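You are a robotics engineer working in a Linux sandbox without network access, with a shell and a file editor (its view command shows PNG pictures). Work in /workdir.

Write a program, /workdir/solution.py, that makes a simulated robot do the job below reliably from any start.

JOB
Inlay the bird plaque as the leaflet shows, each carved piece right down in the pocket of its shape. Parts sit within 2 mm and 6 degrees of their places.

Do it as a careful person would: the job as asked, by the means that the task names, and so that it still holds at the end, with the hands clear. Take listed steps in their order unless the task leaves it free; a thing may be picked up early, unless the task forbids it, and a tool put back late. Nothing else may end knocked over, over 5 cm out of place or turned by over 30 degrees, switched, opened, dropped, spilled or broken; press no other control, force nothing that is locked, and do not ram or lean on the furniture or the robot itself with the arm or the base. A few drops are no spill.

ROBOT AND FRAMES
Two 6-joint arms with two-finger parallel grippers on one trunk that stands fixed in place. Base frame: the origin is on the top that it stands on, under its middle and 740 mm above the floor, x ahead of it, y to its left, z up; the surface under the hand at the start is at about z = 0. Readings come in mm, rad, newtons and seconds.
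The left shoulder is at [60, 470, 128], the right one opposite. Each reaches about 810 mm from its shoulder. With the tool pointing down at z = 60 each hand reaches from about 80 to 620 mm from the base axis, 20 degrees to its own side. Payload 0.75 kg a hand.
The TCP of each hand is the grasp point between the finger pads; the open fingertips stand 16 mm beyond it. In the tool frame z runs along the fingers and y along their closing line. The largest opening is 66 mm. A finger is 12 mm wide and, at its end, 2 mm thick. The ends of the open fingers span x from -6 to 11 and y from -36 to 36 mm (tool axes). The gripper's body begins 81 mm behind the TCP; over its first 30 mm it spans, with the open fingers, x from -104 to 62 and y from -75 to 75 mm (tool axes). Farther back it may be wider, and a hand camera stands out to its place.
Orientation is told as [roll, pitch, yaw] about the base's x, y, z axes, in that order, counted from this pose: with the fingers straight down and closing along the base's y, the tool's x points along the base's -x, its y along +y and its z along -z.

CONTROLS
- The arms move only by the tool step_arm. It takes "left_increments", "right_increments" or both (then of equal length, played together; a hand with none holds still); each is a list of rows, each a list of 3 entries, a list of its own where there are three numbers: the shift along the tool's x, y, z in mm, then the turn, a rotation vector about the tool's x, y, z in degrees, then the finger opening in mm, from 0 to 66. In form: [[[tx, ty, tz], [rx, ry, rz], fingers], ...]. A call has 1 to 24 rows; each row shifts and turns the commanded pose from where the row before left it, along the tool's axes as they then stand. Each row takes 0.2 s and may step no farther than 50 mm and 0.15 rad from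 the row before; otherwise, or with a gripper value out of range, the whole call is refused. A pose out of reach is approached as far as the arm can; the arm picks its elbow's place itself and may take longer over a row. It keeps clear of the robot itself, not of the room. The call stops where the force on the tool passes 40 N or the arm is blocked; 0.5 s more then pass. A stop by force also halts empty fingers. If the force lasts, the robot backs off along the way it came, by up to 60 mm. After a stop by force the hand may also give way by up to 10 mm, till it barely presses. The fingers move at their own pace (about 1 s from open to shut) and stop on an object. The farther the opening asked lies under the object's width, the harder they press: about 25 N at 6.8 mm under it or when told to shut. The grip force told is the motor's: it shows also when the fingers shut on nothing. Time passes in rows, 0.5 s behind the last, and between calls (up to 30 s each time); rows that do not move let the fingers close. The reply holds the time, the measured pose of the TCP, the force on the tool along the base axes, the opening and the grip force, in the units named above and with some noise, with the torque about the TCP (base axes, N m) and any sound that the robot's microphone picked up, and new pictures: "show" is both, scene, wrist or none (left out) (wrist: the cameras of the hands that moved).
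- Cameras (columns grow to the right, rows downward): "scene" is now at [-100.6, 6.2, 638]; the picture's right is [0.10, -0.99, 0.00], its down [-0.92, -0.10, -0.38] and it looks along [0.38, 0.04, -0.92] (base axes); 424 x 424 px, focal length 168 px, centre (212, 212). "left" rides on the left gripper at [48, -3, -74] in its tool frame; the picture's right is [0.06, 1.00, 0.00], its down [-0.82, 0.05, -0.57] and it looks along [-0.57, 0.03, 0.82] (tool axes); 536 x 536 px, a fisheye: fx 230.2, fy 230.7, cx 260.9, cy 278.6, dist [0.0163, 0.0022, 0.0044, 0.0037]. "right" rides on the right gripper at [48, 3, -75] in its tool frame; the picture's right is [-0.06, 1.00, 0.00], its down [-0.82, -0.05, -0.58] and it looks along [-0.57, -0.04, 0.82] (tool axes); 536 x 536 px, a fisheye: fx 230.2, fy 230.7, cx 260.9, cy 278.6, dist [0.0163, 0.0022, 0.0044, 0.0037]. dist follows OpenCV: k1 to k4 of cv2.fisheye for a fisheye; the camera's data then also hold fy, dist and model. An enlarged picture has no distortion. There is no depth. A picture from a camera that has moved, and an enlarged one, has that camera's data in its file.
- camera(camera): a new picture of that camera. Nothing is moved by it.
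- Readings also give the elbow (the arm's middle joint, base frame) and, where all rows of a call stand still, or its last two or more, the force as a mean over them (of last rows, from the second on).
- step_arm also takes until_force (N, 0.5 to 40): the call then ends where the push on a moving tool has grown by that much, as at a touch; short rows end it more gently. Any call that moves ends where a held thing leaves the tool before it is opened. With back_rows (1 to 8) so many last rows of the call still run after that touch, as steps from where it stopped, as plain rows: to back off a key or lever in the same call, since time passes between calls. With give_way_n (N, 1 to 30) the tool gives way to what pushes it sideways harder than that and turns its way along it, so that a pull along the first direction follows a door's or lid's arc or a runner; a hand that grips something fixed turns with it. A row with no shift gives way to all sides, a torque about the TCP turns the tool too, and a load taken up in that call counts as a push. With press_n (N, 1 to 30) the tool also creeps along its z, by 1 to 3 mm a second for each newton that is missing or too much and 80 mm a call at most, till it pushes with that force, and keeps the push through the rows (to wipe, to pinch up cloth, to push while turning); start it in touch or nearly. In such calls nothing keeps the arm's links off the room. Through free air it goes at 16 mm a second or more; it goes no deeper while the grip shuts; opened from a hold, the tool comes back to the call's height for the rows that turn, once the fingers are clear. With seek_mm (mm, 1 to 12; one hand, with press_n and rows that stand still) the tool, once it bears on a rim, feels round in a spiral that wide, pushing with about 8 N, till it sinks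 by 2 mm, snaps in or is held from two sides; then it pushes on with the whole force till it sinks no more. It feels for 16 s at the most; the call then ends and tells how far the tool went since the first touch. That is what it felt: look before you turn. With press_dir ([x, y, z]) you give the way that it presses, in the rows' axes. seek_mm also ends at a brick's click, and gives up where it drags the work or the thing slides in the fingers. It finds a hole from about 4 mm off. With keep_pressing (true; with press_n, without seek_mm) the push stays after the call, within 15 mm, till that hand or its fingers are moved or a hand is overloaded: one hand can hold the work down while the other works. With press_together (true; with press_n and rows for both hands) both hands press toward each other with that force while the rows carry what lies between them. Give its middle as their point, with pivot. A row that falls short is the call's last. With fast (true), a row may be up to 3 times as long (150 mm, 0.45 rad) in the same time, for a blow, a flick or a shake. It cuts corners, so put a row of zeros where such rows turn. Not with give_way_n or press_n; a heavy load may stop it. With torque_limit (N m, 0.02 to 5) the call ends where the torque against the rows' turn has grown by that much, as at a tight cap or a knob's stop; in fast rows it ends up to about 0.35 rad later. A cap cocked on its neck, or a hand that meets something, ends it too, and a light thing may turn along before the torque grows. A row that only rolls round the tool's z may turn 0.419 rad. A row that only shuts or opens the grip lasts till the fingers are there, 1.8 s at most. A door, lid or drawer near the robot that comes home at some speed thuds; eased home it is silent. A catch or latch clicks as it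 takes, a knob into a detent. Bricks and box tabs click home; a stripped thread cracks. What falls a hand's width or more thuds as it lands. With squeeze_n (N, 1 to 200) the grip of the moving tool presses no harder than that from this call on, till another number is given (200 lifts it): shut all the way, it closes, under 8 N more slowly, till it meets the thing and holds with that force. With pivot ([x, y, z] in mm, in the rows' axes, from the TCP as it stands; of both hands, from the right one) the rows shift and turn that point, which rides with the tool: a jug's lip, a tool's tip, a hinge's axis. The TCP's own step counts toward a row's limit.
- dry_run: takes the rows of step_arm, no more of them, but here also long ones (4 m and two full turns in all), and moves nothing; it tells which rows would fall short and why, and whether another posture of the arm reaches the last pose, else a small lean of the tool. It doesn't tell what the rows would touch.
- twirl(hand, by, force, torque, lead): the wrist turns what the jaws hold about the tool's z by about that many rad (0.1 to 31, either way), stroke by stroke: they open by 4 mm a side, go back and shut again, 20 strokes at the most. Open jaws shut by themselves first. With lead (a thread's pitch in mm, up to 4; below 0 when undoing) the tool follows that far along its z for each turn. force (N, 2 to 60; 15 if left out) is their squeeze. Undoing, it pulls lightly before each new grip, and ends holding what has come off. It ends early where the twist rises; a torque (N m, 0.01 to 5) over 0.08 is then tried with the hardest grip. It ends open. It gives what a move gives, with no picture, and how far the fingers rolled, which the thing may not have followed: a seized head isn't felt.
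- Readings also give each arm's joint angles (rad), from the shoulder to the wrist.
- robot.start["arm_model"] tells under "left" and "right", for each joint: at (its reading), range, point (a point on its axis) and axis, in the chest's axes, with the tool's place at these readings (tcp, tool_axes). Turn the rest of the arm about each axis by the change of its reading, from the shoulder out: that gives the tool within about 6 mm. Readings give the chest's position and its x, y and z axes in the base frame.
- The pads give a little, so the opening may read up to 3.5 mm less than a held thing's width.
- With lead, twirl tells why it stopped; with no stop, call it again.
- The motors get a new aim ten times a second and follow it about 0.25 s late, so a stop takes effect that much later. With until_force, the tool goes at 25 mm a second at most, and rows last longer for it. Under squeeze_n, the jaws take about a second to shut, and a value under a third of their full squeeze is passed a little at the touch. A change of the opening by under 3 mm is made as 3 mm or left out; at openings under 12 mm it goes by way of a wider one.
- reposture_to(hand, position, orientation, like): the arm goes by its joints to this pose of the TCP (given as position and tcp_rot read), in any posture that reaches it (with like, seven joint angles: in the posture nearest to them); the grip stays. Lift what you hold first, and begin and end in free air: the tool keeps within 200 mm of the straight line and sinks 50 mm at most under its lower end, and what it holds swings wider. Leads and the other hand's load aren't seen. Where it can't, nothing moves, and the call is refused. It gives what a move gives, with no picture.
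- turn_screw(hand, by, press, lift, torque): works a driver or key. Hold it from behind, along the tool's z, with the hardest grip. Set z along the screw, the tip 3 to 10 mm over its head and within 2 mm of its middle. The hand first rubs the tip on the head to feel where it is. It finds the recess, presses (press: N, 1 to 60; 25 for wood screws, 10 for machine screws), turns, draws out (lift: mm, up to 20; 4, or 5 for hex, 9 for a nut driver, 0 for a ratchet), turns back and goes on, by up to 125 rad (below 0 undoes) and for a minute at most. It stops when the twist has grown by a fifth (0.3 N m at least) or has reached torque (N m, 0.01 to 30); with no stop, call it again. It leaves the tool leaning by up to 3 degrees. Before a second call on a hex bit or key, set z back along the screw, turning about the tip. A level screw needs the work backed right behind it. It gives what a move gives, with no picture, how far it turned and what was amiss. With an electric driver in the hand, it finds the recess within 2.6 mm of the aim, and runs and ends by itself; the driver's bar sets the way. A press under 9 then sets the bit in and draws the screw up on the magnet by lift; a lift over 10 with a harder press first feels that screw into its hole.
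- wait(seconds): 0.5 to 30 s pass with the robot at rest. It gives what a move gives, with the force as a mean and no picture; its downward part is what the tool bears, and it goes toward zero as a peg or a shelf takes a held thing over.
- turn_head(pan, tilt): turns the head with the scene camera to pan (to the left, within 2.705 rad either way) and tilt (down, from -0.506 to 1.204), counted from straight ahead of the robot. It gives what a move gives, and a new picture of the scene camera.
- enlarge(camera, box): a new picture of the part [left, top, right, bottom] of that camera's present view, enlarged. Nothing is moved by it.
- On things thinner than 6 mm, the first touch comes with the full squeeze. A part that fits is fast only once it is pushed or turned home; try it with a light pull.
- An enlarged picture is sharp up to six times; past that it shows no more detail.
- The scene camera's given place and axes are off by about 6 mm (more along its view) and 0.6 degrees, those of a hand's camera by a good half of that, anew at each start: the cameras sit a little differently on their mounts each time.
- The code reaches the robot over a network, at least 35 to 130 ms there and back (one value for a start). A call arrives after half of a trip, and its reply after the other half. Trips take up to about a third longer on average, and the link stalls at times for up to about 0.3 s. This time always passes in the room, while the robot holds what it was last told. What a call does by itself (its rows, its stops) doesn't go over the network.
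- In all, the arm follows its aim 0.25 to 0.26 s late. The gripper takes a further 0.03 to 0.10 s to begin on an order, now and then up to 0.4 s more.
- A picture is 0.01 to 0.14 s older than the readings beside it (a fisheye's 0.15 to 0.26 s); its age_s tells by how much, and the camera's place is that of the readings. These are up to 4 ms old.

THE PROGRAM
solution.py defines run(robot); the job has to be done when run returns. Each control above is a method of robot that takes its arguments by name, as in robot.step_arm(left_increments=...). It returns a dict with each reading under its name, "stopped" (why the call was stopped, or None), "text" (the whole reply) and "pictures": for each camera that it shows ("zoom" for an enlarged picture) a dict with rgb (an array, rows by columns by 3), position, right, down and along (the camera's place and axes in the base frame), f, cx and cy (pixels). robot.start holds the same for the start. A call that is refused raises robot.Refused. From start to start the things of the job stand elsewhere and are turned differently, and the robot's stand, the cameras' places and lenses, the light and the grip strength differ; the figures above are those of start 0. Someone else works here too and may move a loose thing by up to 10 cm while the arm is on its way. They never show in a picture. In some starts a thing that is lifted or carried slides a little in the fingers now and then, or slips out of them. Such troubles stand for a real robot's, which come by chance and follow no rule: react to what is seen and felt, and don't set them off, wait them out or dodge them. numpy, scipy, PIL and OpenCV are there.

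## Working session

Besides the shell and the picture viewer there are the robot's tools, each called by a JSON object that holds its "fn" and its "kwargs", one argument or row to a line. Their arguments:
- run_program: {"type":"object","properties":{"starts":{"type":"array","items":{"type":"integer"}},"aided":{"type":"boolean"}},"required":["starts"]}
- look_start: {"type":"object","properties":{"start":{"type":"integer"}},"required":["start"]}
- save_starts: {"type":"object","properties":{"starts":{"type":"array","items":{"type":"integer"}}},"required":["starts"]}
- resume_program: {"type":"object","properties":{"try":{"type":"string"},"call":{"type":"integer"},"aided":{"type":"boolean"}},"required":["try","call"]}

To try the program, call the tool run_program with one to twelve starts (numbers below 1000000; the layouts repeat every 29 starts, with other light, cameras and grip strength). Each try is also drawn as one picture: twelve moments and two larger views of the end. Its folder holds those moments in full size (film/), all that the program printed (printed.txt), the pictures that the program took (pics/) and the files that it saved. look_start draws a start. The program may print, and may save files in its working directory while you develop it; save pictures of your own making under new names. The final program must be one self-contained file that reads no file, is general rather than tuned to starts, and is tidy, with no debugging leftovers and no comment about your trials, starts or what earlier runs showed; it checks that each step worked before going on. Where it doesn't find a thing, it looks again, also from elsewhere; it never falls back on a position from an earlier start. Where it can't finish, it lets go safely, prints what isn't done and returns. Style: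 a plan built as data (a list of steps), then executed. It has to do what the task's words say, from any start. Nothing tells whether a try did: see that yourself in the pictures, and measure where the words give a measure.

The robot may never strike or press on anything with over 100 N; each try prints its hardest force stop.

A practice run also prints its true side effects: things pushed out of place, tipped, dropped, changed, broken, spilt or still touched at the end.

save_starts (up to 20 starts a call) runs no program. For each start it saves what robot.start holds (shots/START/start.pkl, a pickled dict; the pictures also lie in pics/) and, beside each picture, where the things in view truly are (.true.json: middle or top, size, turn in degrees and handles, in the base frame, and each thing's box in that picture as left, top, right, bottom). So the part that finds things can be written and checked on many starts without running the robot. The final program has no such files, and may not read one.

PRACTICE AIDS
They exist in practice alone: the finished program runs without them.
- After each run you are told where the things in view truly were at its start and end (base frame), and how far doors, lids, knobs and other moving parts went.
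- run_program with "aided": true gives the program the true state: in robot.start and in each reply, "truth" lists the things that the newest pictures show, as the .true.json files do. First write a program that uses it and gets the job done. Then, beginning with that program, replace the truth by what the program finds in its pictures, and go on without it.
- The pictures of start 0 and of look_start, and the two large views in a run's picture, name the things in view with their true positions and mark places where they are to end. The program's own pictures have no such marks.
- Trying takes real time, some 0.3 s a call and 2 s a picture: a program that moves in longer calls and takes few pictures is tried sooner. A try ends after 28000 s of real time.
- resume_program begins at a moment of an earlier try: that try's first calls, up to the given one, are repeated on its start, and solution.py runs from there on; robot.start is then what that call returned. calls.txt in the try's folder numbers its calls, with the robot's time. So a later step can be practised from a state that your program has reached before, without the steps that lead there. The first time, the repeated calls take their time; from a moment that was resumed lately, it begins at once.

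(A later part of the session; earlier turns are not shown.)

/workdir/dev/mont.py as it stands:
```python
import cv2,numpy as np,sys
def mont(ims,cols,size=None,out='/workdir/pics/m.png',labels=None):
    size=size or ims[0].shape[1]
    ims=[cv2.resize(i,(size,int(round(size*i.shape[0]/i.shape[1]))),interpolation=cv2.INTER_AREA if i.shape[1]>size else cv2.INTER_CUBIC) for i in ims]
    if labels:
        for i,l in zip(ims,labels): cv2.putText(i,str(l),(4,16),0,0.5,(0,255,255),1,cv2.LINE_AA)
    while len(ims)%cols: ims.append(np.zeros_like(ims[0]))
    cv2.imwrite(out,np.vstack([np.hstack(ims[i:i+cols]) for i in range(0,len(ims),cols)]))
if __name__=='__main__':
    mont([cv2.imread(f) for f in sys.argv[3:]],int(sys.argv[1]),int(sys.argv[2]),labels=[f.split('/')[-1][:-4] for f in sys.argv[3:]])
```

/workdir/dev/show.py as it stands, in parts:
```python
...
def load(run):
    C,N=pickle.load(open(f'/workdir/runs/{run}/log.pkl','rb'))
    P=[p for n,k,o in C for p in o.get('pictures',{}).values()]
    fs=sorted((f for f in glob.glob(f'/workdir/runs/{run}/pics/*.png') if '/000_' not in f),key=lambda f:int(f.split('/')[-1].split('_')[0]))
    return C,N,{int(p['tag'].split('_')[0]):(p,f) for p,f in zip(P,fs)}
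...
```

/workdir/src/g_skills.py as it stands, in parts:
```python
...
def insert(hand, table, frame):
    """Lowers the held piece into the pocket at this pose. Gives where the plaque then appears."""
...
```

{"fn": "run_program", "kwargs": {
  "starts": [3,7,12]
}}

```text
start 3: the program ran to its end; ended at 254 s after 172 calls; force stops 0; side effects: none; picture: runs/018_start3/film.png
truly, at the start (base frame, mm): walnut plaque middle [350.0, 6.0, 12.0], turned 86.0 degrees; bird body middle [401.0, 350.0, 16.0], turned -102.0 degrees; bird wing middle [411.0, 245.0, 15.0], turned -65.0 degrees; bird tail middle [325.0, 234.0, 16.0], turned -125.0 degrees; branch middle [282.0, 351.0, 15.0], turned -80.0 degrees; long leaf middle [401.0, -187.0, 15.0], turned -90.0 degrees; long leaf middle [400.0, -264.0, 15.0], turned -105.0 degrees; long leaf middle [400.0, -340.0, 15.0], turned -150.0 degrees; short leaf middle [296.0, -188.0, 15.0], turned -120.0 degrees; short leaf middle [296.0, -263.0, 15.0], turned -80.0 degrees; short leaf middle [296.0, -338.0, 15.0], turned -25.0 degrees; berry middle [127.0, 275.0, 9.0], turned -151.0 degrees; berry middle [260.0, 215.0, 15.0], turned -90.0 degrees; leaf tray middle [355.0, -265.0, 8.0], turned -90.0 degrees; bird tray middle [355.0, 305.0, 8.0], turned -90.0 degrees; leaflet middle [609.0, 37.0, 133.0], turned -90.0 degrees
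truly, at the end (base frame, mm): walnut plaque middle [350.0, 6.0, 12.0], turned 86.0 degrees; bird body middle [401.0, 350.0, 16.0], turned -102.0 degrees; bird wing middle [411.0, 245.0, 15.0], turned -65.0 degrees; bird tail middle [325.0, 234.0, 16.0], turned -125.0 degrees; branch middle [152.0, 95.0, 8.0], turned 77.0 degrees; long leaf middle [400.0, -188.0, 15.0], turned -90.0 degrees; long leaf middle [400.0, -264.0, 15.0], turned -105.0 degrees; long leaf middle [400.0, -340.0, 15.0], turned -150.0 degrees; short leaf middle [296.0, -188.0, 15.0], turned -120.0 degrees; short leaf middle [130.0, -201.0, 12.0], turned 0.0 degrees; short leaf middle [351.0, -261.0, 15.0], turned -22.0 degrees; berry middle [311.0, 370.0, 15.0], turned 11.0 degrees; berry middle [260.0, 215.0, 15.0], turned -90.0 degrees; bird tray middle [355.0, 305.0, 8.0], turned -90.0 degrees; leaf tray middle [355.0, -265.0, 8.0], turned -90.0 degrees; duster middle [321.0, -521.0, 19.0], its own corners [[269.0, -541.0, 7.0], [227.0, -470.0, 1.0], [316.0, -547.0, 44.0], [369.0, -599.0, 1.0]], 21% lying open
#42 Looking the short leaf is not where it was

start 7: the program ran to its end; ended at 142 s after 88 calls; force stops 0; side effects: none; picture: runs/018_start7/film.png
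truly, at the start (base frame, mm): walnut plaque middle [364.0, 37.0, 12.0], turned -91.0 degrees; bird body middle [397.0, 355.0, 16.0], turned -101.0 degrees; bird wing middle [409.0, 251.0, 15.0], turned -64.0 degrees; bird tail middle [323.0, 238.0, 16.0], turned -124.0 degrees; branch middle [278.0, 354.0, 15.0], turned -79.0 degrees; long leaf middle [401.0, -187.0, 15.0], turned -90.0 degrees; long leaf middle [400.0, -263.0, 15.0], turned -105.0 degrees; long leaf middle [400.0, -340.0, 15.0], turned -150.0 degrees; short leaf middle [296.0, -188.0, 15.0], turned -120.0 degrees; short leaf middle [296.0, -263.0, 15.0], turned -80.0 degrees; short leaf middle [296.0, -338.0, 15.0], turned -25.0 degrees; berry middle [221.0, 325.0, 15.0], turned -103.0 degrees; berry middle [258.0, 218.0, 15.0], turned -89.0 degrees; leaf tray middle [355.0, -265.0, 8.0], turned -90.0 degrees; bird tray middle [352.0, 310.0, 8.0], turned -89.0 degrees; leaflet middle [615.0, 59.0, 133.0], turned -88.0 degrees
truly, at the end (base frame, mm): walnut plaque middle [364.0, 37.0, 12.0], turned -91.0 degrees; bird body middle [363.0, 286.0, 16.0], turned -98.0 degrees; bird wing middle [409.0, 251.0, 15.0], turned -64.0 degrees; bird tail middle [323.0, 238.0, 16.0], turned -124.0 degrees; branch middle [278.0, 354.0, 15.0], turned -79.0 degrees; long leaf middle [401.0, -187.0, 15.0], turned -90.0 degrees; long leaf middle [400.0, -263.0, 15.0], turned -105.0 degrees; long leaf middle [118.0, -204.0, 10.0], turned -1.0 degrees; short leaf middle [296.0, -188.0, 15.0], turned -120.0 degrees; short leaf middle [296.0, -263.0, 15.0], turned -80.0 degrees; short leaf middle [296.0, -338.0, 15.0], turned -25.0 degrees; berry middle [221.0, 325.0, 15.0], turned -103.0 degrees; berry middle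 [258.0, 218.0, 15.0], turned -89.0 degrees; bird tray middle [352.0, 310.0, 8.0], turned -89.0 degrees; leaf tray middle [355.0, -265.0, 8.0], turned -90.0 degrees; duster middle [321.0, -521.0, 19.0], its own corners [[269.0, -541.0, 7.0], [227.0, -470.0, 1.0], [317.0, -547.0, 44.0], [369.0, -599.0, 1.0]], 21% lying open
#42 Looking the body is not where it was

start 12: the program ran to its end; ended at 233 s after 160 calls; force stops 0; side effects: none; picture: runs/018_start12/film.png
truly, at the start (base frame, mm): walnut plaque middle [348.0, 20.0, 12.0], turned -86.0 degrees; bird body middle [401.0, 350.0, 16.0], turned -102.0 degrees; bird wing middle [411.0, 246.0, 15.0], turned -65.0 degrees; bird tail middle [325.0, 234.0, 16.0], turned -125.0 degrees; branch middle [281.0, 351.0, 15.0], turned -80.0 degrees; long leaf middle [401.0, -187.0, 15.0], turned -90.0 degrees; long leaf middle [400.0, -263.0, 15.0], turned -105.0 degrees; long leaf middle [400.0, -340.0, 15.0], turned -150.0 degrees; short leaf middle [296.0, -188.0, 15.0], turned -120.0 degrees; short leaf middle [296.0, -263.0, 15.0], turned -80.0 degrees; short leaf middle [296.0, -338.0, 15.0], turned -25.0 degrees; berry middle [225.0, 327.0, 15.0], turned -112.0 degrees; berry middle [260.0, 215.0, 15.0], turned -90.0 degrees; bird tray middle [355.0, 305.0, 8.0], turned -90.0 degrees; leaf tray middle [355.0, -265.0, 8.0], turned -90.0 degrees; leaflet middle [607.0, 28.0, 133.0], turned -91.0 degrees
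truly, at the end (base frame, mm): walnut plaque middle [348.0, 20.0, 12.0], turned -86.0 degrees; bird body middle [401.0, 350.0, 16.0], turned -102.0 degrees; bird wing middle [130.0, 204.0, 11.0], turned -174.0 degrees; bird tail middle [149.0, 98.0, 10.0], turned -108.0 degrees; branch middle [281.0, 351.0, 15.0], turned -80.0 degrees; long leaf middle [401.0, -187.0, 15.0], turned -90.0 degrees; long leaf middle [400.0, -263.0, 15.0], turned -105.0 degrees; long leaf middle [400.0, -340.0, 15.0], turned -150.0 degrees; short leaf middle [296.0, -188.0, 15.0], turned -120.0 degrees; short leaf middle [296.0, -263.0, 15.0], turned -80.0 degrees; short leaf middle [124.0, -215.0, 9.0], turned 53.0 degrees; berry middle [225.0, 327.0, 15.0], turned -112.0 degrees; berry middle [260.0, 215.0, 15.0], turned -90.0 degrees; bird tray middle [355.0, 305.0, 8.0], turned -90.0 degrees; leaf tray middle [355.0, -265.0, 8.0], turned -90.0 degrees; duster middle [321.0, -521.0, 19.0], its own corners [[269.0, -541.0, 7.0], [227.0, -470.0, 1.0], [317.0, -547.0, 44.0], [369.0, -599.0, 1.0]], 21% lying open
```

```bash
cd /workdir && for r in 3 7 12; do grep "TUMBLE\|touch\|VIEW" runs/018_start$r/log.txt | cut -c1-130| awk '/VIEW/{printf "%s ", $NF; next} {print}'; echo; done; python3 - <<'EOF'
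import sys; sys.path.insert(0,'dev')
from show import load
for r in (3,7,12):
    C,N,P=load(f'018_start{r}'); print(r,[n for n,(p,f) in P.items() if C[n-1][1].get('camera')=='scene'])
EOF
```

```text
#54 TUMBLE short leaf right [ 117. -197.   24.] [ 1.44  0.76  1.54 -0.1   1.74 -1.67]
#60   touch [0.19 0.14 1.00 | -0.5 -0.1 0.0] [ 0.2 -0.9 -0.5]
075_zoom 077_zoom 079_zoom 081_zoom #96 TUMBLE branch left [138.  97.  21.] [-1.79  0.56  1.95  1.17  1.03  2.33]
#103   touch [0.02 0.07 -0.76 | -0.0 0.1 -0.1] [-0.6  0.1  0.4]
117_zoom 119_zoom 121_zoom 123_zoom #135 TUMBLE berry left [303. 373.  27.] [ 0.24  0.36  2.28 -1.03  1.1   1.03]
#142   touch [-0.45 0.62 -0.29 | -0.2 -0.3 -0.1] [ 0.5  0.6 -0.3]
157_zoom 159_zoom 161_zoom 163_zoom 
#55 TUMBLE long leaf right [ 123. -197.   22.] [ 1.42  0.77  1.54 -0.12  1.73  1.46]
#61   touch [-0.04 -0.39 0.11 | 0.3 -0.2 -0.0] [ 0.  -0.3  0.2]
075_zoom 077_zoom 079_zoom 081_zoom 
#49 TUMBLE wing left [117. 197.  24.] [-1.44  0.76  1.54  0.1   1.74  1.67]
#54   touch [-0.03 0.09 0.96 | 0.5 0.0 -0.2] [-0.   0.7 -0.7]
068_zoom 070_zoom 072_zoom 074_zoom #86 TUMBLE tail left [138.  97.  22.] [-1.79  0.56  1.95  1.17  1.03  2.33]
#91   touch [-1.29 0.06 0.56 | 0.1 -0.2 0.2] [ 0.7  1.1 -0.4]
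105_zoom 107_zoom 109_zoom 111_zoom #123 TUMBLE short leaf right [ 120. -196.   24.] [ 1.34  0.77  1.53  0.02  1.75 -1.55]
#130   touch [-0.12 0.28 -0.77 | -0.1 0.0 -0.0] [-0.   0.5  0.7]
145_zoom 147_zoom 149_zoom 151_zoom 
3 [5, 6, 7, 40, 41, 42, 61, 63, 65, 67, 69, 71, 104, 106, 108, 110, 112, 114, 143, 145, 147, 149, 151, 153, 167, 168, 169, 170, 171, 172]
7 [5, 6, 7, 40, 41, 42, 62, 64, 66, 68, 70, 72, 85, 86, 87, 88]
12 [5, 6, 7, 55, 57, 59, 61, 63, 65, 92, 94, 96, 98, 100, 102, 131, 133, 135, 137, 139, 141, 155, 156, 157, 158, 159, 160]
```

```bash
cd /workdir && python3 dev/show.py 6 230 018_start3 61 63 65 67 69 71 104 106 108 110 112 114 143 145 147 149 151 153 018_start12 55 57 59 61 63 65 131 133 135 137 139 141
```

```text
(no output)
```

View /workdir/pics/m.png

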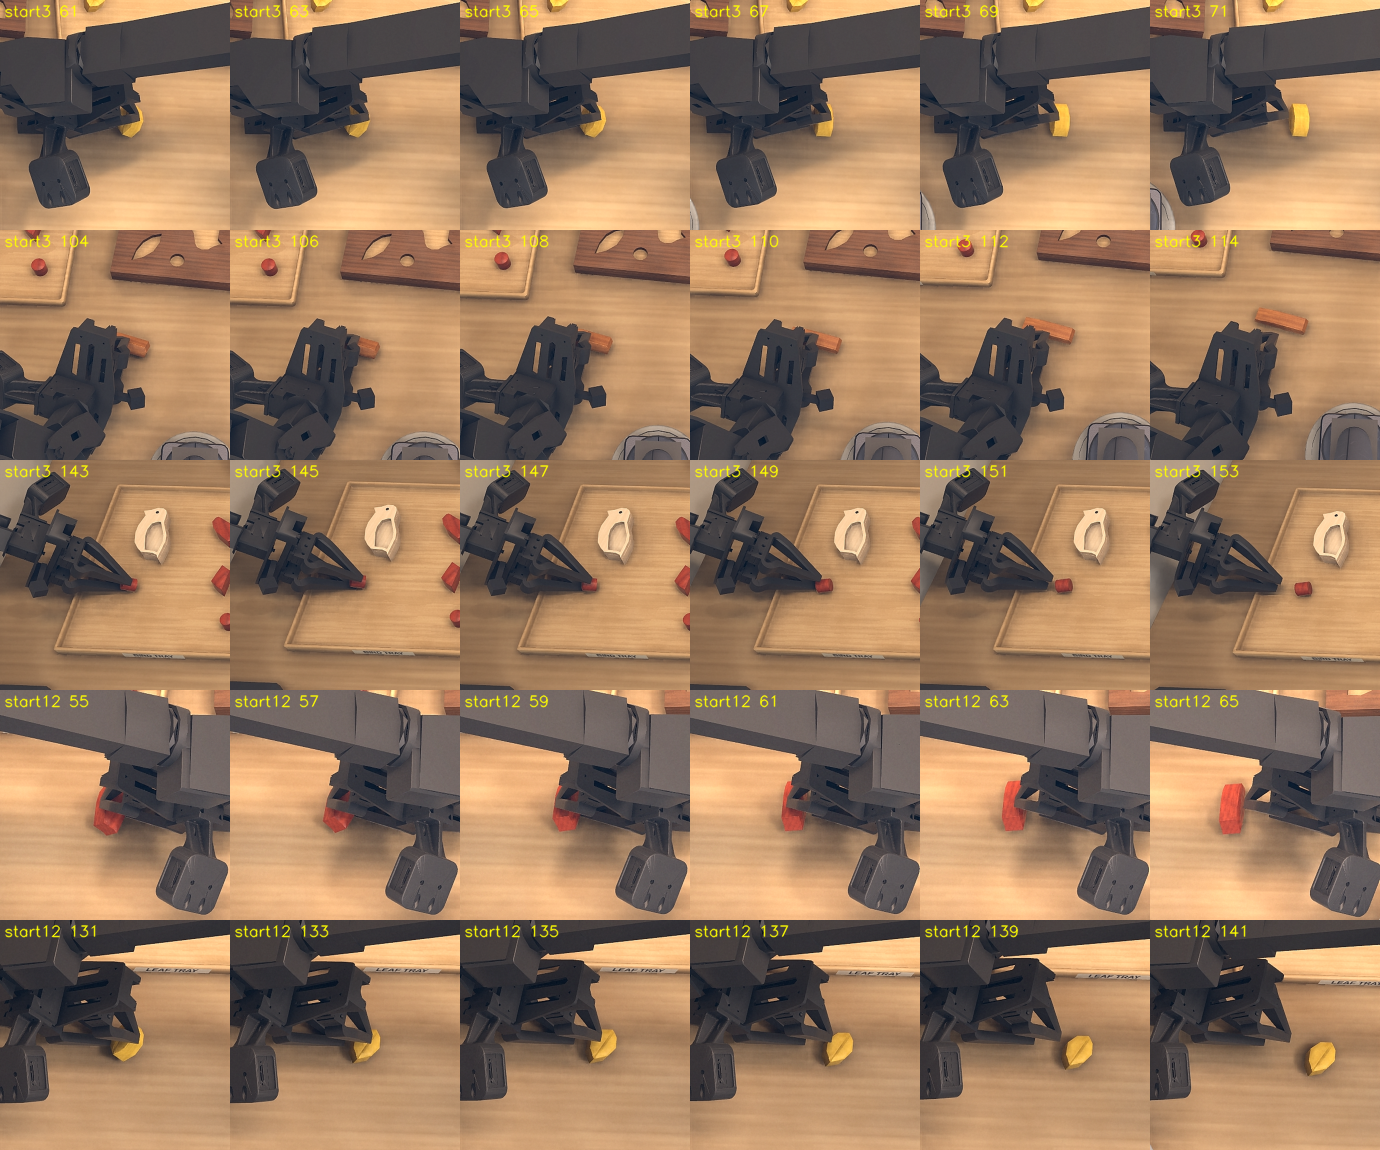

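```bash
cd /workdir && python3 dev/show.py 6 260 018_start3 75 77 79 81 117 119 121 123 157 159 161 163 018_start7 75 77 79 81 018_start12 68 70 72 74 105 107 109 111 145 147 149 151
```

```text
(no output)
```

View /workdir/pics/m.png

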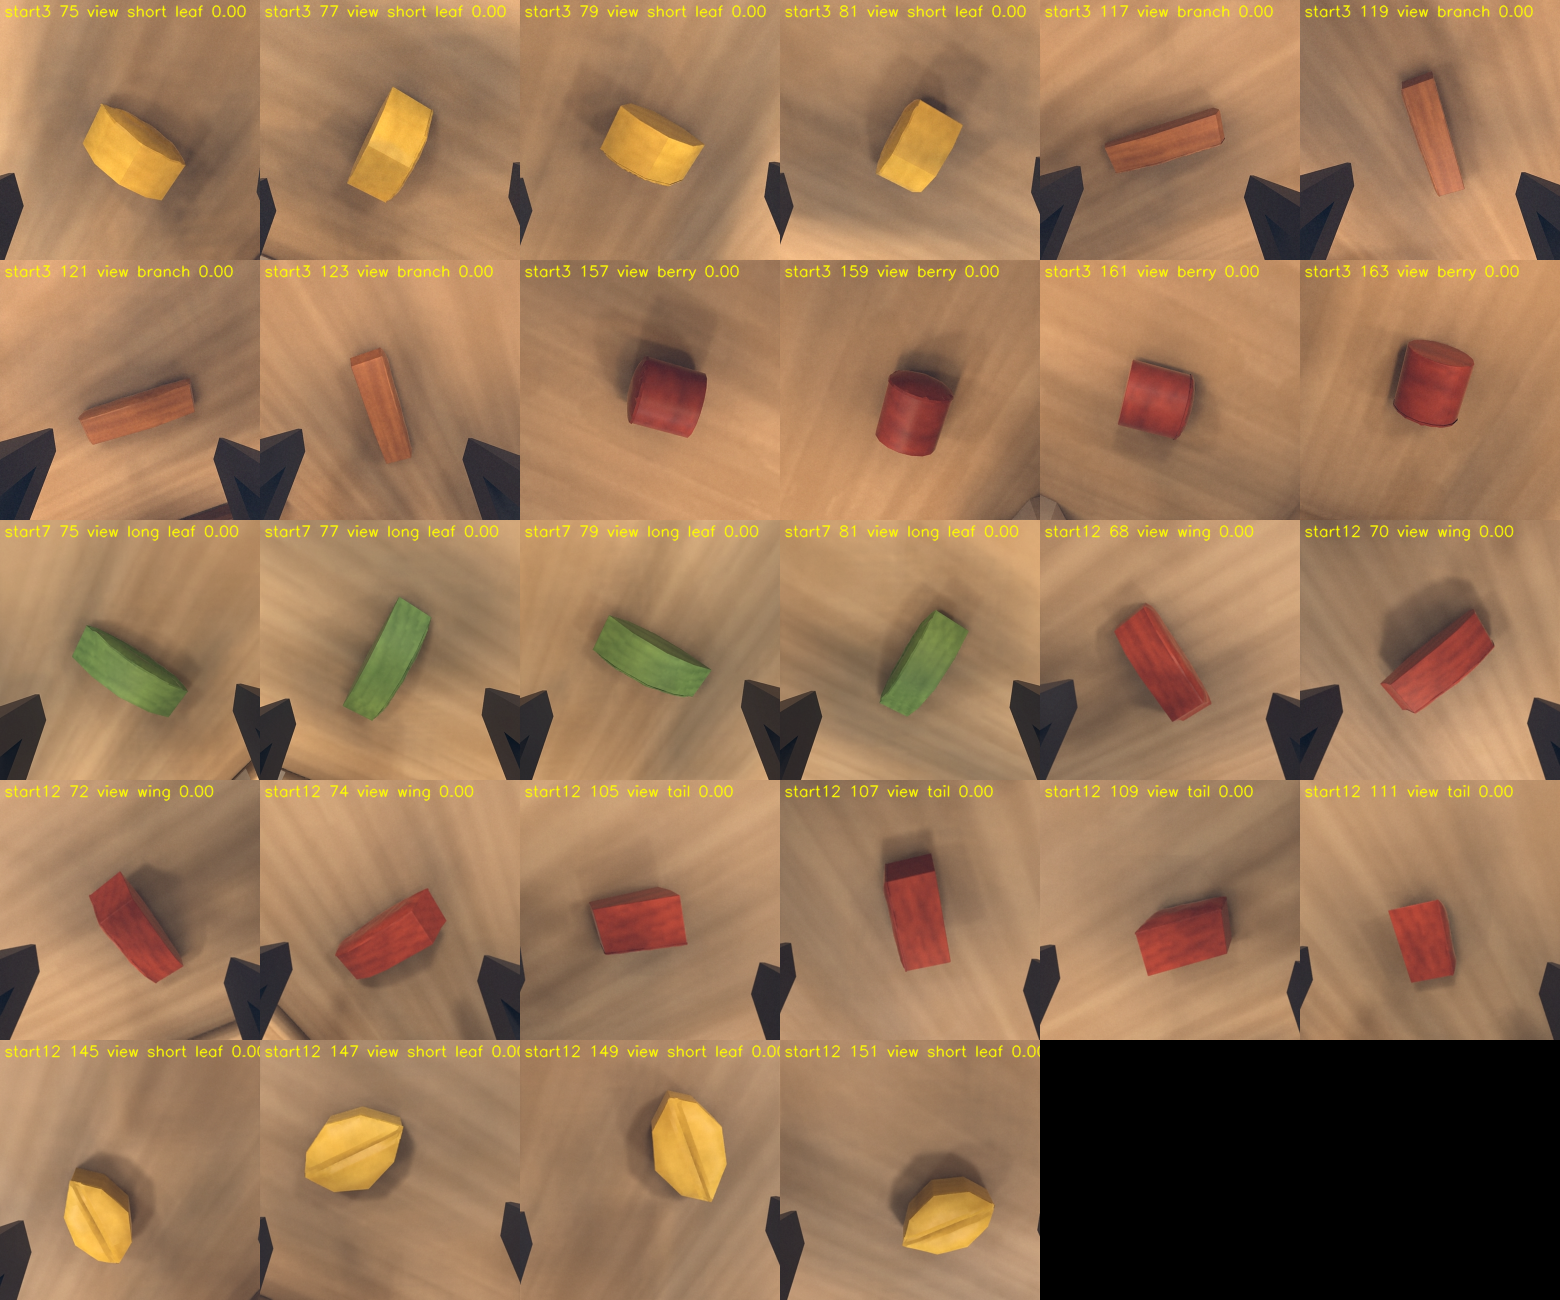

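```bash
cd /workdir; wc -l src/*.py; cat src/a_geometry.py src/b_shapes.py
```

```text
  108 src/a_geometry.py
  277 src/b_shapes.py
  266 src/c_vision.py
  218 src/d_arms.py
  146 src/e_table.py
  167 src/f_planning.py
  277 src/g_skills.py
  192 src/h_job.py
 1651 total
import functools
import itertools
from collections import Counter
from dataclasses import dataclass

import cv2
import numpy as np
from numpy.lib.stride_tricks import sliding_window_view
from scipy.ndimage import map_coordinates, maximum_filter, median_filter
from scipy.optimize import least_squares
from scipy.spatial.transform import Rotation

# ----------------------------------------------------------------------------- geometry
# Lengths are in mm and angles in rad. A pose is a 4 x 4 matrix.

inv = np.linalg.inv
norm = np.linalg.norm
DEG = np.pi / 180


def pose(shift=(0, 0, 0), turn=(0, 0, 0)):
    """The pose with this origin and this rotation vector."""
    matrix = np.eye(4)
    matrix[:3, :3] = cv2.Rodrigues(np.array(turn, float))[0]
    matrix[:3, 3] = shift
    return matrix


def flat_pose(x, y, z, yaw):
    return pose((x, y, z), (0, 0, yaw))


def turn_of(matrix):
    return Rotation.from_matrix(matrix[:3, :3]).as_rotvec()


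def yaw_of(matrix):
    return np.arctan2(matrix[1, 0] - matrix[0, 1], matrix[0, 0] + matrix[1, 1])


def tilt_of(matrix):
    return np.arccos(np.clip(matrix[2, 2], -1, 1))


def carry(matrix, points):
    return np.asarray(points, float) @ matrix[:3, :3].T + matrix[:3, 3]


def raised(matrix, height):
    return pose((0, 0, height)) @ matrix


def between(start, end, share):
    return pose(share * (end[:3, 3] - start[:3, 3])) @ start @ pose(turn=share * turn_of(inv(start) @ end))


def apart(first, second, radius=30):
    """How far a thing of this radius moves from one pose to the other."""
    return np.hypot(norm(first[:3, 3] - second[:3, 3]), radius * norm(turn_of(inv(first) @ second)))


def wrap(angle):
    return (angle + np.pi) % (2 * np.pi) - np.pi


def unit(vectors):
    return vectors / (norm(vectors, axis=-1, keepdims=True) + 1e-12)


def at_height(points, z):
    return np.column_stack([points, np.broadcast_to(z, len(points))])


def inward_normals(polygon):
    sides = unit(np.roll(polygon, -1, 0) - polygon)
    return np.column_stack([-sides[:, 1], sides[:, 0]])


def inset(polygon, margin):
    """An anticlockwise polygon with every side moved inward by the margin."""
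    after = inward_normals(polygon)
    before = np.roll(after, 1, 0)
    return polygon + margin * (after + before) / (1 + (after * before).sum(1))[:, None]


def depth_inside(polygon, points):
    """How far each point lies inside the polygon (below zero: outside)."""
    sides = np.roll(polygon, -1, 0) - polygon
    offsets = points[:, None, :2] - polygon
    share = np.clip((offsets * sides).sum(2) / (sides ** 2).sum(1), 0, 1)
    distance = norm(offsets - share[..., None] * sides, axis=2).min(1)
    spans = (offsets[..., 1] >= 0) != (offsets[..., 1] >= sides[:, 1])
    left = (sides[:, 0] * offsets[..., 1] - sides[:, 1] * offsets[..., 0] > 0) == (sides[:, 1] > 0)
    return np.where((spans & left).sum(1) % 2 == 1, distance, -distance)


def along_sides(polygon, spacing, trim=0.6):
    """Points spread along a polygon's sides, clear of the corners, and the side of each."""
    points, sides = [], []
    for index, (start, end) in enumerate(zip(polygon, np.roll(polygon, -1, 0))):
        length = norm(end - start)
        count = max(1, round((length - 2 * trim) / spacing))
        reach = trim + (np.arange(count) + 0.5) / count * (length - 2 * trim)
        points.append(start + np.outer(reach / length, end - start))
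        sides += [index] * count
    return np.vstack(points), np.array(sides)


# ----------------------------------------------------------------------------- the kit's shapes

CLEARANCE = 0.46
POCKET_DEPTH = 5.55

POCKET_OUTLINES = {
    "body": [(-29.92, 32.54), (-23.21, 24.58), (-24.97, 4.55), (-22.72, -8.25), (-15.51, -24.92),
             (-7.15, -32.75), (1.64, -38.50), (18.37, -36.13), (25.84, -38.06), (29.53, -43.66),
             (27.99, -12.62), (24.52, -1.73), (10.12, 19.72), (6.53, 36.67), (3.23, 41.91), (-3.19, 44.57),
             (-11.54, 43.45), (-19.04, 37.62)],
    "wing": [(-2.64, 27.37), (-6.95, 27.33), (-14.63, 21.52), (-15.70, 9.49), (-13.17, -1.27), (-2.56, -24.38),
             (10.21, -23.16), (16.18, -23.70), (15.26, -4.68), (12.08, 4.97)],
    "tail": [(-13.80, 15.89), (-6.54, -12.72), (5.11, -14.61), (16.30, -14.56), (1.88, 15.96)],
    "branch": [(-28.64, 11.65), (-31.90, 3.53), (-29.61, -3.23), (6.85, -9.42), (32.29, -8.59), (35.83, 0.28),
               (8.36, 6.59)],
    "long leaf": [(29.23, -0.25), (15.27, 7.71), (-0.08, 11.26), (-16.26, 7.50), (-27.34, -0.39),
                  (-16.64, -7.83), (-2.22, -10.92), (12.76, -8.33)],
    "short leaf": [(20.07, 0.73), (8.85, 10.41), (-3.35, 12.71), (-13.64, 7.97), (-19.08, 0.73),
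                   (-12.13, -8.80), (0.06, -13.32), (12.58, -8.50)],
    "berry": [(9.61 * np.cos(k * np.pi / 8), 9.61 * np.sin(k * np.pi / 8)) for k in range(16)],
}
# Each piece's carved top: how far it lies within the pocket's outline, and the height at which its
# edge shows on the far side and on the near side.
TOPS = {"body": (0.51, 19.56, 19.81), "wing": (0.48, 16.87, 17.01), "tail": (0.33, 17.90, 18.21),
        "branch": (0.40, 17.35, 16.45), "long leaf": (0.37, 17.01, 17.28), "short leaf": (0.29, 16.84, 16.92),
        "berry": (0.38, 16.79, 17.11)}
# Colours against the table's wood, as logarithms of red over green, blue over green, and green.
RED, WALNUT = (0.52, 0.15, -0.72), (0.2, 0.1, -0.6)
TINTS = {"body": (-0.07, 0.14, 0.19), "wing": RED, "tail": RED, "berry": RED, "branch": (0.24, -0.09, -0.41),
         "long leaf": (-0.35, -0.28, -0.25), "short leaf": (0.0, -0.45, 0.06)}
# Weights of red, green and blue that rise from walnut to pale wood, even in shade, and from black to any colour.
PALER, BRIGHTER = np.array([-2.6, 5.0, -1.2]), np.array([0, 1.7, 0])
PLAQUE_HALF, PLAQUE_HEIGHT = 105.0, 24.0
TRAY_FLOOR = 6.3

# name: (kind of piece, x, y, yaw in degrees), from the plaque's middle, the bird's head toward +y
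POCKETS = {
    "body": ("body", -7.53, 13.47, 0.0),
    "wing": ("wing", 0.37, 4.77, 0.0),
    "tail": ("tail", 22.78, -48.04, 0.0),
    "branch": ("branch", -36.39, -39.39, 0.0),
    "left long leaf": ("long leaf", -67.19, 17.79, 102.94),
    "upper long leaf": ("long leaf", 62.34, 61.27, 52.90),
    "lower long leaf": ("long leaf", 69.23, -42.20, -52.17),
    "upper short leaf": ("short leaf", -66.10, 72.52, 126.59),
    "right short leaf": ("short leaf", 68.55, 7.86, 11.61),
    "lower short leaf": ("short leaf", -66.57, -74.13, -143.31),
    "upper berry": ("berry", 19.97, 77.91, 0.0),
    "lower berry": ("berry", -12.01, -77.99, 0.0),
}


def kind_of(pocket):
    return POCKETS[pocket][0]


def seat(pocket):
    """The pose of the seated piece in the plaque's frame; the wing's pocket is in the body."""
    _, x, y, yaw = POCKETS[pocket]
    z = PLAQUE_HEIGHT - POCKET_DEPTH
    if pocket == "wing":
        z += TOPS["body"][1] - POCKET_DEPTH
    return flat_pose(x, y, z, yaw * DEG)


def pocket_outline(pocket):
    return carry(seat(pocket), at_height(np.array(POCKET_OUTLINES[kind_of(pocket)]), 0))[:, :2]


@dataclass
class Edges:
    """Points on a model's edges, with the edges' directions.

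    rise weighs red, green and blue so that their sum rises toward the left of the direction;
    it is zero where any change of colour will do.
    """
    points: np.ndarray
    directions: np.ndarray
    rise: np.ndarray

    @staticmethod
    def around(polygon, z, spacing, rise=(0, 0, 0)):
        points, sides = along_sides(polygon, spacing)
        directions = unit(np.roll(polygon, -1, 0) - polygon)[sides]
        return Edges(at_height(points, z), at_height(directions, 0), np.tile(rise, (len(points), 1)))

    @staticmethod
    def line(start, end, count, rise=(0, 0, 0)):
        points = np.linspace(start, end, count + 2)[1:-1]
        return Edges(points, np.tile(unit(end - start), (count, 1)), np.tile(rise, (count, 1)))

    @staticmethod
    def join(parts):
        return Edges(*(np.concatenate(column) for column in
                       zip(*((e.points, e.directions, e.rise) for e in parts))))

    def __getitem__(self, keep):
        return Edges(self.points[keep], self.directions[keep], self.rise[keep])

    def __len__(self):
        return len(self.points)

    def moved(self, matrix):
        return Edges(carry(matrix, self.points), self.directions @ matrix[:3, :3].T, self.rise)

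    def inward(self, distance):
        """The points of an outline's edges, moved this far into it."""
        return self.points + distance * np.cross((0, 0, 1), self.directions)

    def facing(self, eye):
        """Above zero where the eye is on the outer side of an outline's edge."""
        sight = unit(eye - self.points)
        return sight[:, 0] * self.directions[:, 1] - sight[:, 1] * self.directions[:, 0]


def sight_at(points, eye, z):
    """Where the lines from the eye through the points cross the height z."""
    return points + (eye - points) * ((z - points[:, 2]) / (eye[2] - points[:, 2]))[:, None]


class Piece:
    """A carved piece: an upright prism whose frame lies in the middle of its underside."""

    def __init__(self, kind):
        self.kind = kind
        margin, self.height, near_height = TOPS[kind]
        self.outline = inset(np.array(POCKET_OUTLINES[kind]), CLEARANCE)
        self.radius = norm(self.outline, axis=1).max()
        self.middle = np.array([0, 0, self.height / 2])
        self.corners = at_height(self.outline, 0)
        self.hull = np.vstack([self.corners, at_height(self.outline, self.height)])
        spacing = 1.5 if kind == "body" else 1.0
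        top = inset(np.array(POCKET_OUTLINES[kind]), margin)
        self.far, self.near = Edges.around(top, self.height, spacing), Edges.around(top, near_height, spacing)
        self.foot = Edges.around(self.outline, 0, spacing)
        self.marks = self.foot[:0]
        if kind == "body":
            wing = pocket_outline("wing") - seat("body")[:2, 3]
            self.marks = Edges.around(wing, self.height, spacing)

    def top(self, eye, least=0.07):
        """The top's edges, but for those that run close beside the foot's."""
        return Edges.join([self.far[self.far.facing(eye) < 0.015], self.near[self.near.facing(eye) > least]])

    def edges(self, eye):
        """The edges that show from the eye, which is given in the piece's frame."""
        parts = [self.top(eye), self.marks]
        walls = [self.foot[self.foot.facing(eye) > 0.012]]
        facing = -(inward_normals(self.outline) * unit(eye - self.corners)[:, :2]).sum(1)
        for corner, this, last in zip(self.corners, facing, np.roll(facing, 1)):
            if this * last < 0 and max(this, last) > 0.05:
                walls.append(Edges.line(corner, corner + (0, 0, self.height), 10))
        walls = Edges.join(walls)
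        parts.append(walls[depth_inside(self.outline, sight_at(walls.points, eye, self.height)) < -0.15])
        return Edges.join(parts)

    def hides(self, points, eye, margin=1.0):
        """Which points lie behind or within the piece as seen from the eye (all in its frame)."""
        hidden = np.zeros(len(points), bool)
        near = norm(np.cross(points - self.middle, unit(eye - points)), axis=1) < self.radius + 12 + margin
        for z in np.linspace(0, self.height, 5):
            test = near & (points[:, 2] < z + 1)
            hidden[test] |= depth_inside(self.outline, sight_at(points[test], eye, z)) > -margin
        return hidden


PIECES = {kind: Piece(kind) for kind in POCKET_OUTLINES}


class Plaque:
    """The dark plaque with its pale pocket floors; its frame lies in the middle of its underside.

    filled gives the pose of the piece in each pocket that has one; doubtful names those
    of them whose piece has yet to be seen right down.
    """

    outline = PLAQUE_HALF * np.array([(-1, -1), (1, -1), (1, 1), (-1, 1)], float)
    middle = np.array([0, 0, PLAQUE_HEIGHT])
    height = PLAQUE_HEIGHT
    radius = 150.0

    def __init__(self):
        self.filled, self.doubtful = {}, set()
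        self.far = Edges.around(self.outline, PLAQUE_HEIGHT, 2.5, -PALER)
        self.near = Edges.around(self.outline, PLAQUE_HEIGHT, 2.5, BRIGHTER)
        self.outlines = {name: pocket_outline(name) for name in POCKETS if name != "wing"}
        self.rims = {name: Edges.around(outline, PLAQUE_HEIGHT, 1.5, PALER)
                     for name, outline in self.outlines.items()}

    @property
    def inlaid(self):
        return {name: frame for name, frame in self.filled.items() if name not in self.doubtful}

    def empty(self, pocket):
        """Notes that this pocket has no piece; the wing's pocket goes with the body."""
        for name in (pocket, "wing") if pocket == "body" else (pocket,):
            self.filled.pop(name, None)
            self.doubtful.discard(name)

    def edges(self, eye):
        """The border, the rims of the pale floors and the tops of inlaid pieces, as far as they show."""
        floor = PLAQUE_HEIGHT - POCKET_DEPTH
        parts = [self.far[self.far.facing(eye) < 0], self.near[self.near.facing(eye) > 0.04]]
        for name, rim in self.rims.items():
            if name not in self.filled:
                near = rim[rim.facing(eye) >= 0]
                far = rim[rim.facing(eye) < 0].moved(pose((0, 0, -POCKET_DEPTH)))
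                for edges, z in ((near, floor), (far, PLAQUE_HEIGHT)):
                    parts.append(edges[depth_inside(self.outlines[name], sight_at(edges.inward(1), eye, z)) > 0.8])
        edges = Edges.join(parts)
        parts = [edges[~self.hides(edges.points, eye)]]
        for name, frame in self.inlaid.items():
            top = PIECES[kind_of(name)].top(carry(inv(frame), eye), 0.2).moved(frame)
            parts.append(top[~self.hides(top.points, eye, but=name)])
        return Edges.join(parts)

    def hides(self, points, eye, but=None):
        """Which points lie behind inlaid pieces."""
        hidden = np.zeros(len(points), bool)
        for name, frame in self.filled.items():
            if name != but:
                into = inv(frame)
                hidden |= PIECES[kind_of(name)].hides(carry(into, points), carry(into, eye), 1.5)
        return hidden

    def cover(self, pocket, frame):
        """Tells which points of a pocket's piece are sunk or behind others, with the plaque at this pose.

        The pose and the points are in a camera's frame.
        """
        into, rim = inv(frame), seat(pocket)[2, 3] + POCKET_DEPTH + 0.7
        return lambda points: (carry(into, points)[:, 2] < rim) | self.hides(carry(into, points), into[:3, 3], pocket)

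    def place_of(self, pocket):
        """Where a piece belongs; the wing goes by where the body has come to lie."""
        return self.filled["body"] @ inv(seat("body")) @ seat("wing") if pocket == "wing" else seat(pocket)


class Tray:
    """A shallow wooden tray, known by its rim."""

    outline = np.array([(-145, -130), (145, -130), (145, 130), (-145, 130)], float)
    height = 15.0
    radius = 195.0
    middle = np.array([0, 0, height])
    rim = Edges.around(inset(outline, 2.5), height - 3, 6.0)

    def edges(self, eye):
        return self.rim


class Fingers:
    """The fingertips as the hand's camera sees them, in the tool's frame."""

    TIP = np.array([3.4, 0.0, 16.6])
    PROFILE = np.array([(14.7, 10.3, -10), (8.45, 1.9, 16.6), (8.45, 0.3, 16.6), (-1.6, 0.3, 16.6), (-9.4, 0.3, -30)])
    KNUCKLE = np.array([21.5, 0.0, -37.5])
    middle = TIP

    def __init__(self, opening):
        self.opening = opening
        self.profiles = {side: (self.PROFILE + (0, opening / 2, 0)) * (1, side, 1) for side in (1, -1)}

    def edges(self, eye):
        return Edges.join([Edges.line(start, end, count, -side * BRIGHTER) for side, profile in self.profiles.items()
                           for start, end, count in zip(profile, profile[1:], (20, 2, 10, 24))])

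    def hides(self, points, eye, margin=1.0):
        sights = unit(points - eye)
        by_knuckles = sights @ np.cross((0, 1, 0), self.KNUCKLE - eye) < 0
        hidden = np.zeros(len(points), bool)
        for side, profile in self.profiles.items():
            normals = side * unit(np.cross(profile[:-1] - eye, profile[1:] - eye))
            outer, _, end, inner = (sights @ normals.T < margin / norm(self.TIP - eye)).T
            hidden |= (points[:, 1] * side > self.opening / 2 + 0.5) & (outer | by_knuckles) & end & inner
        return hidden
```

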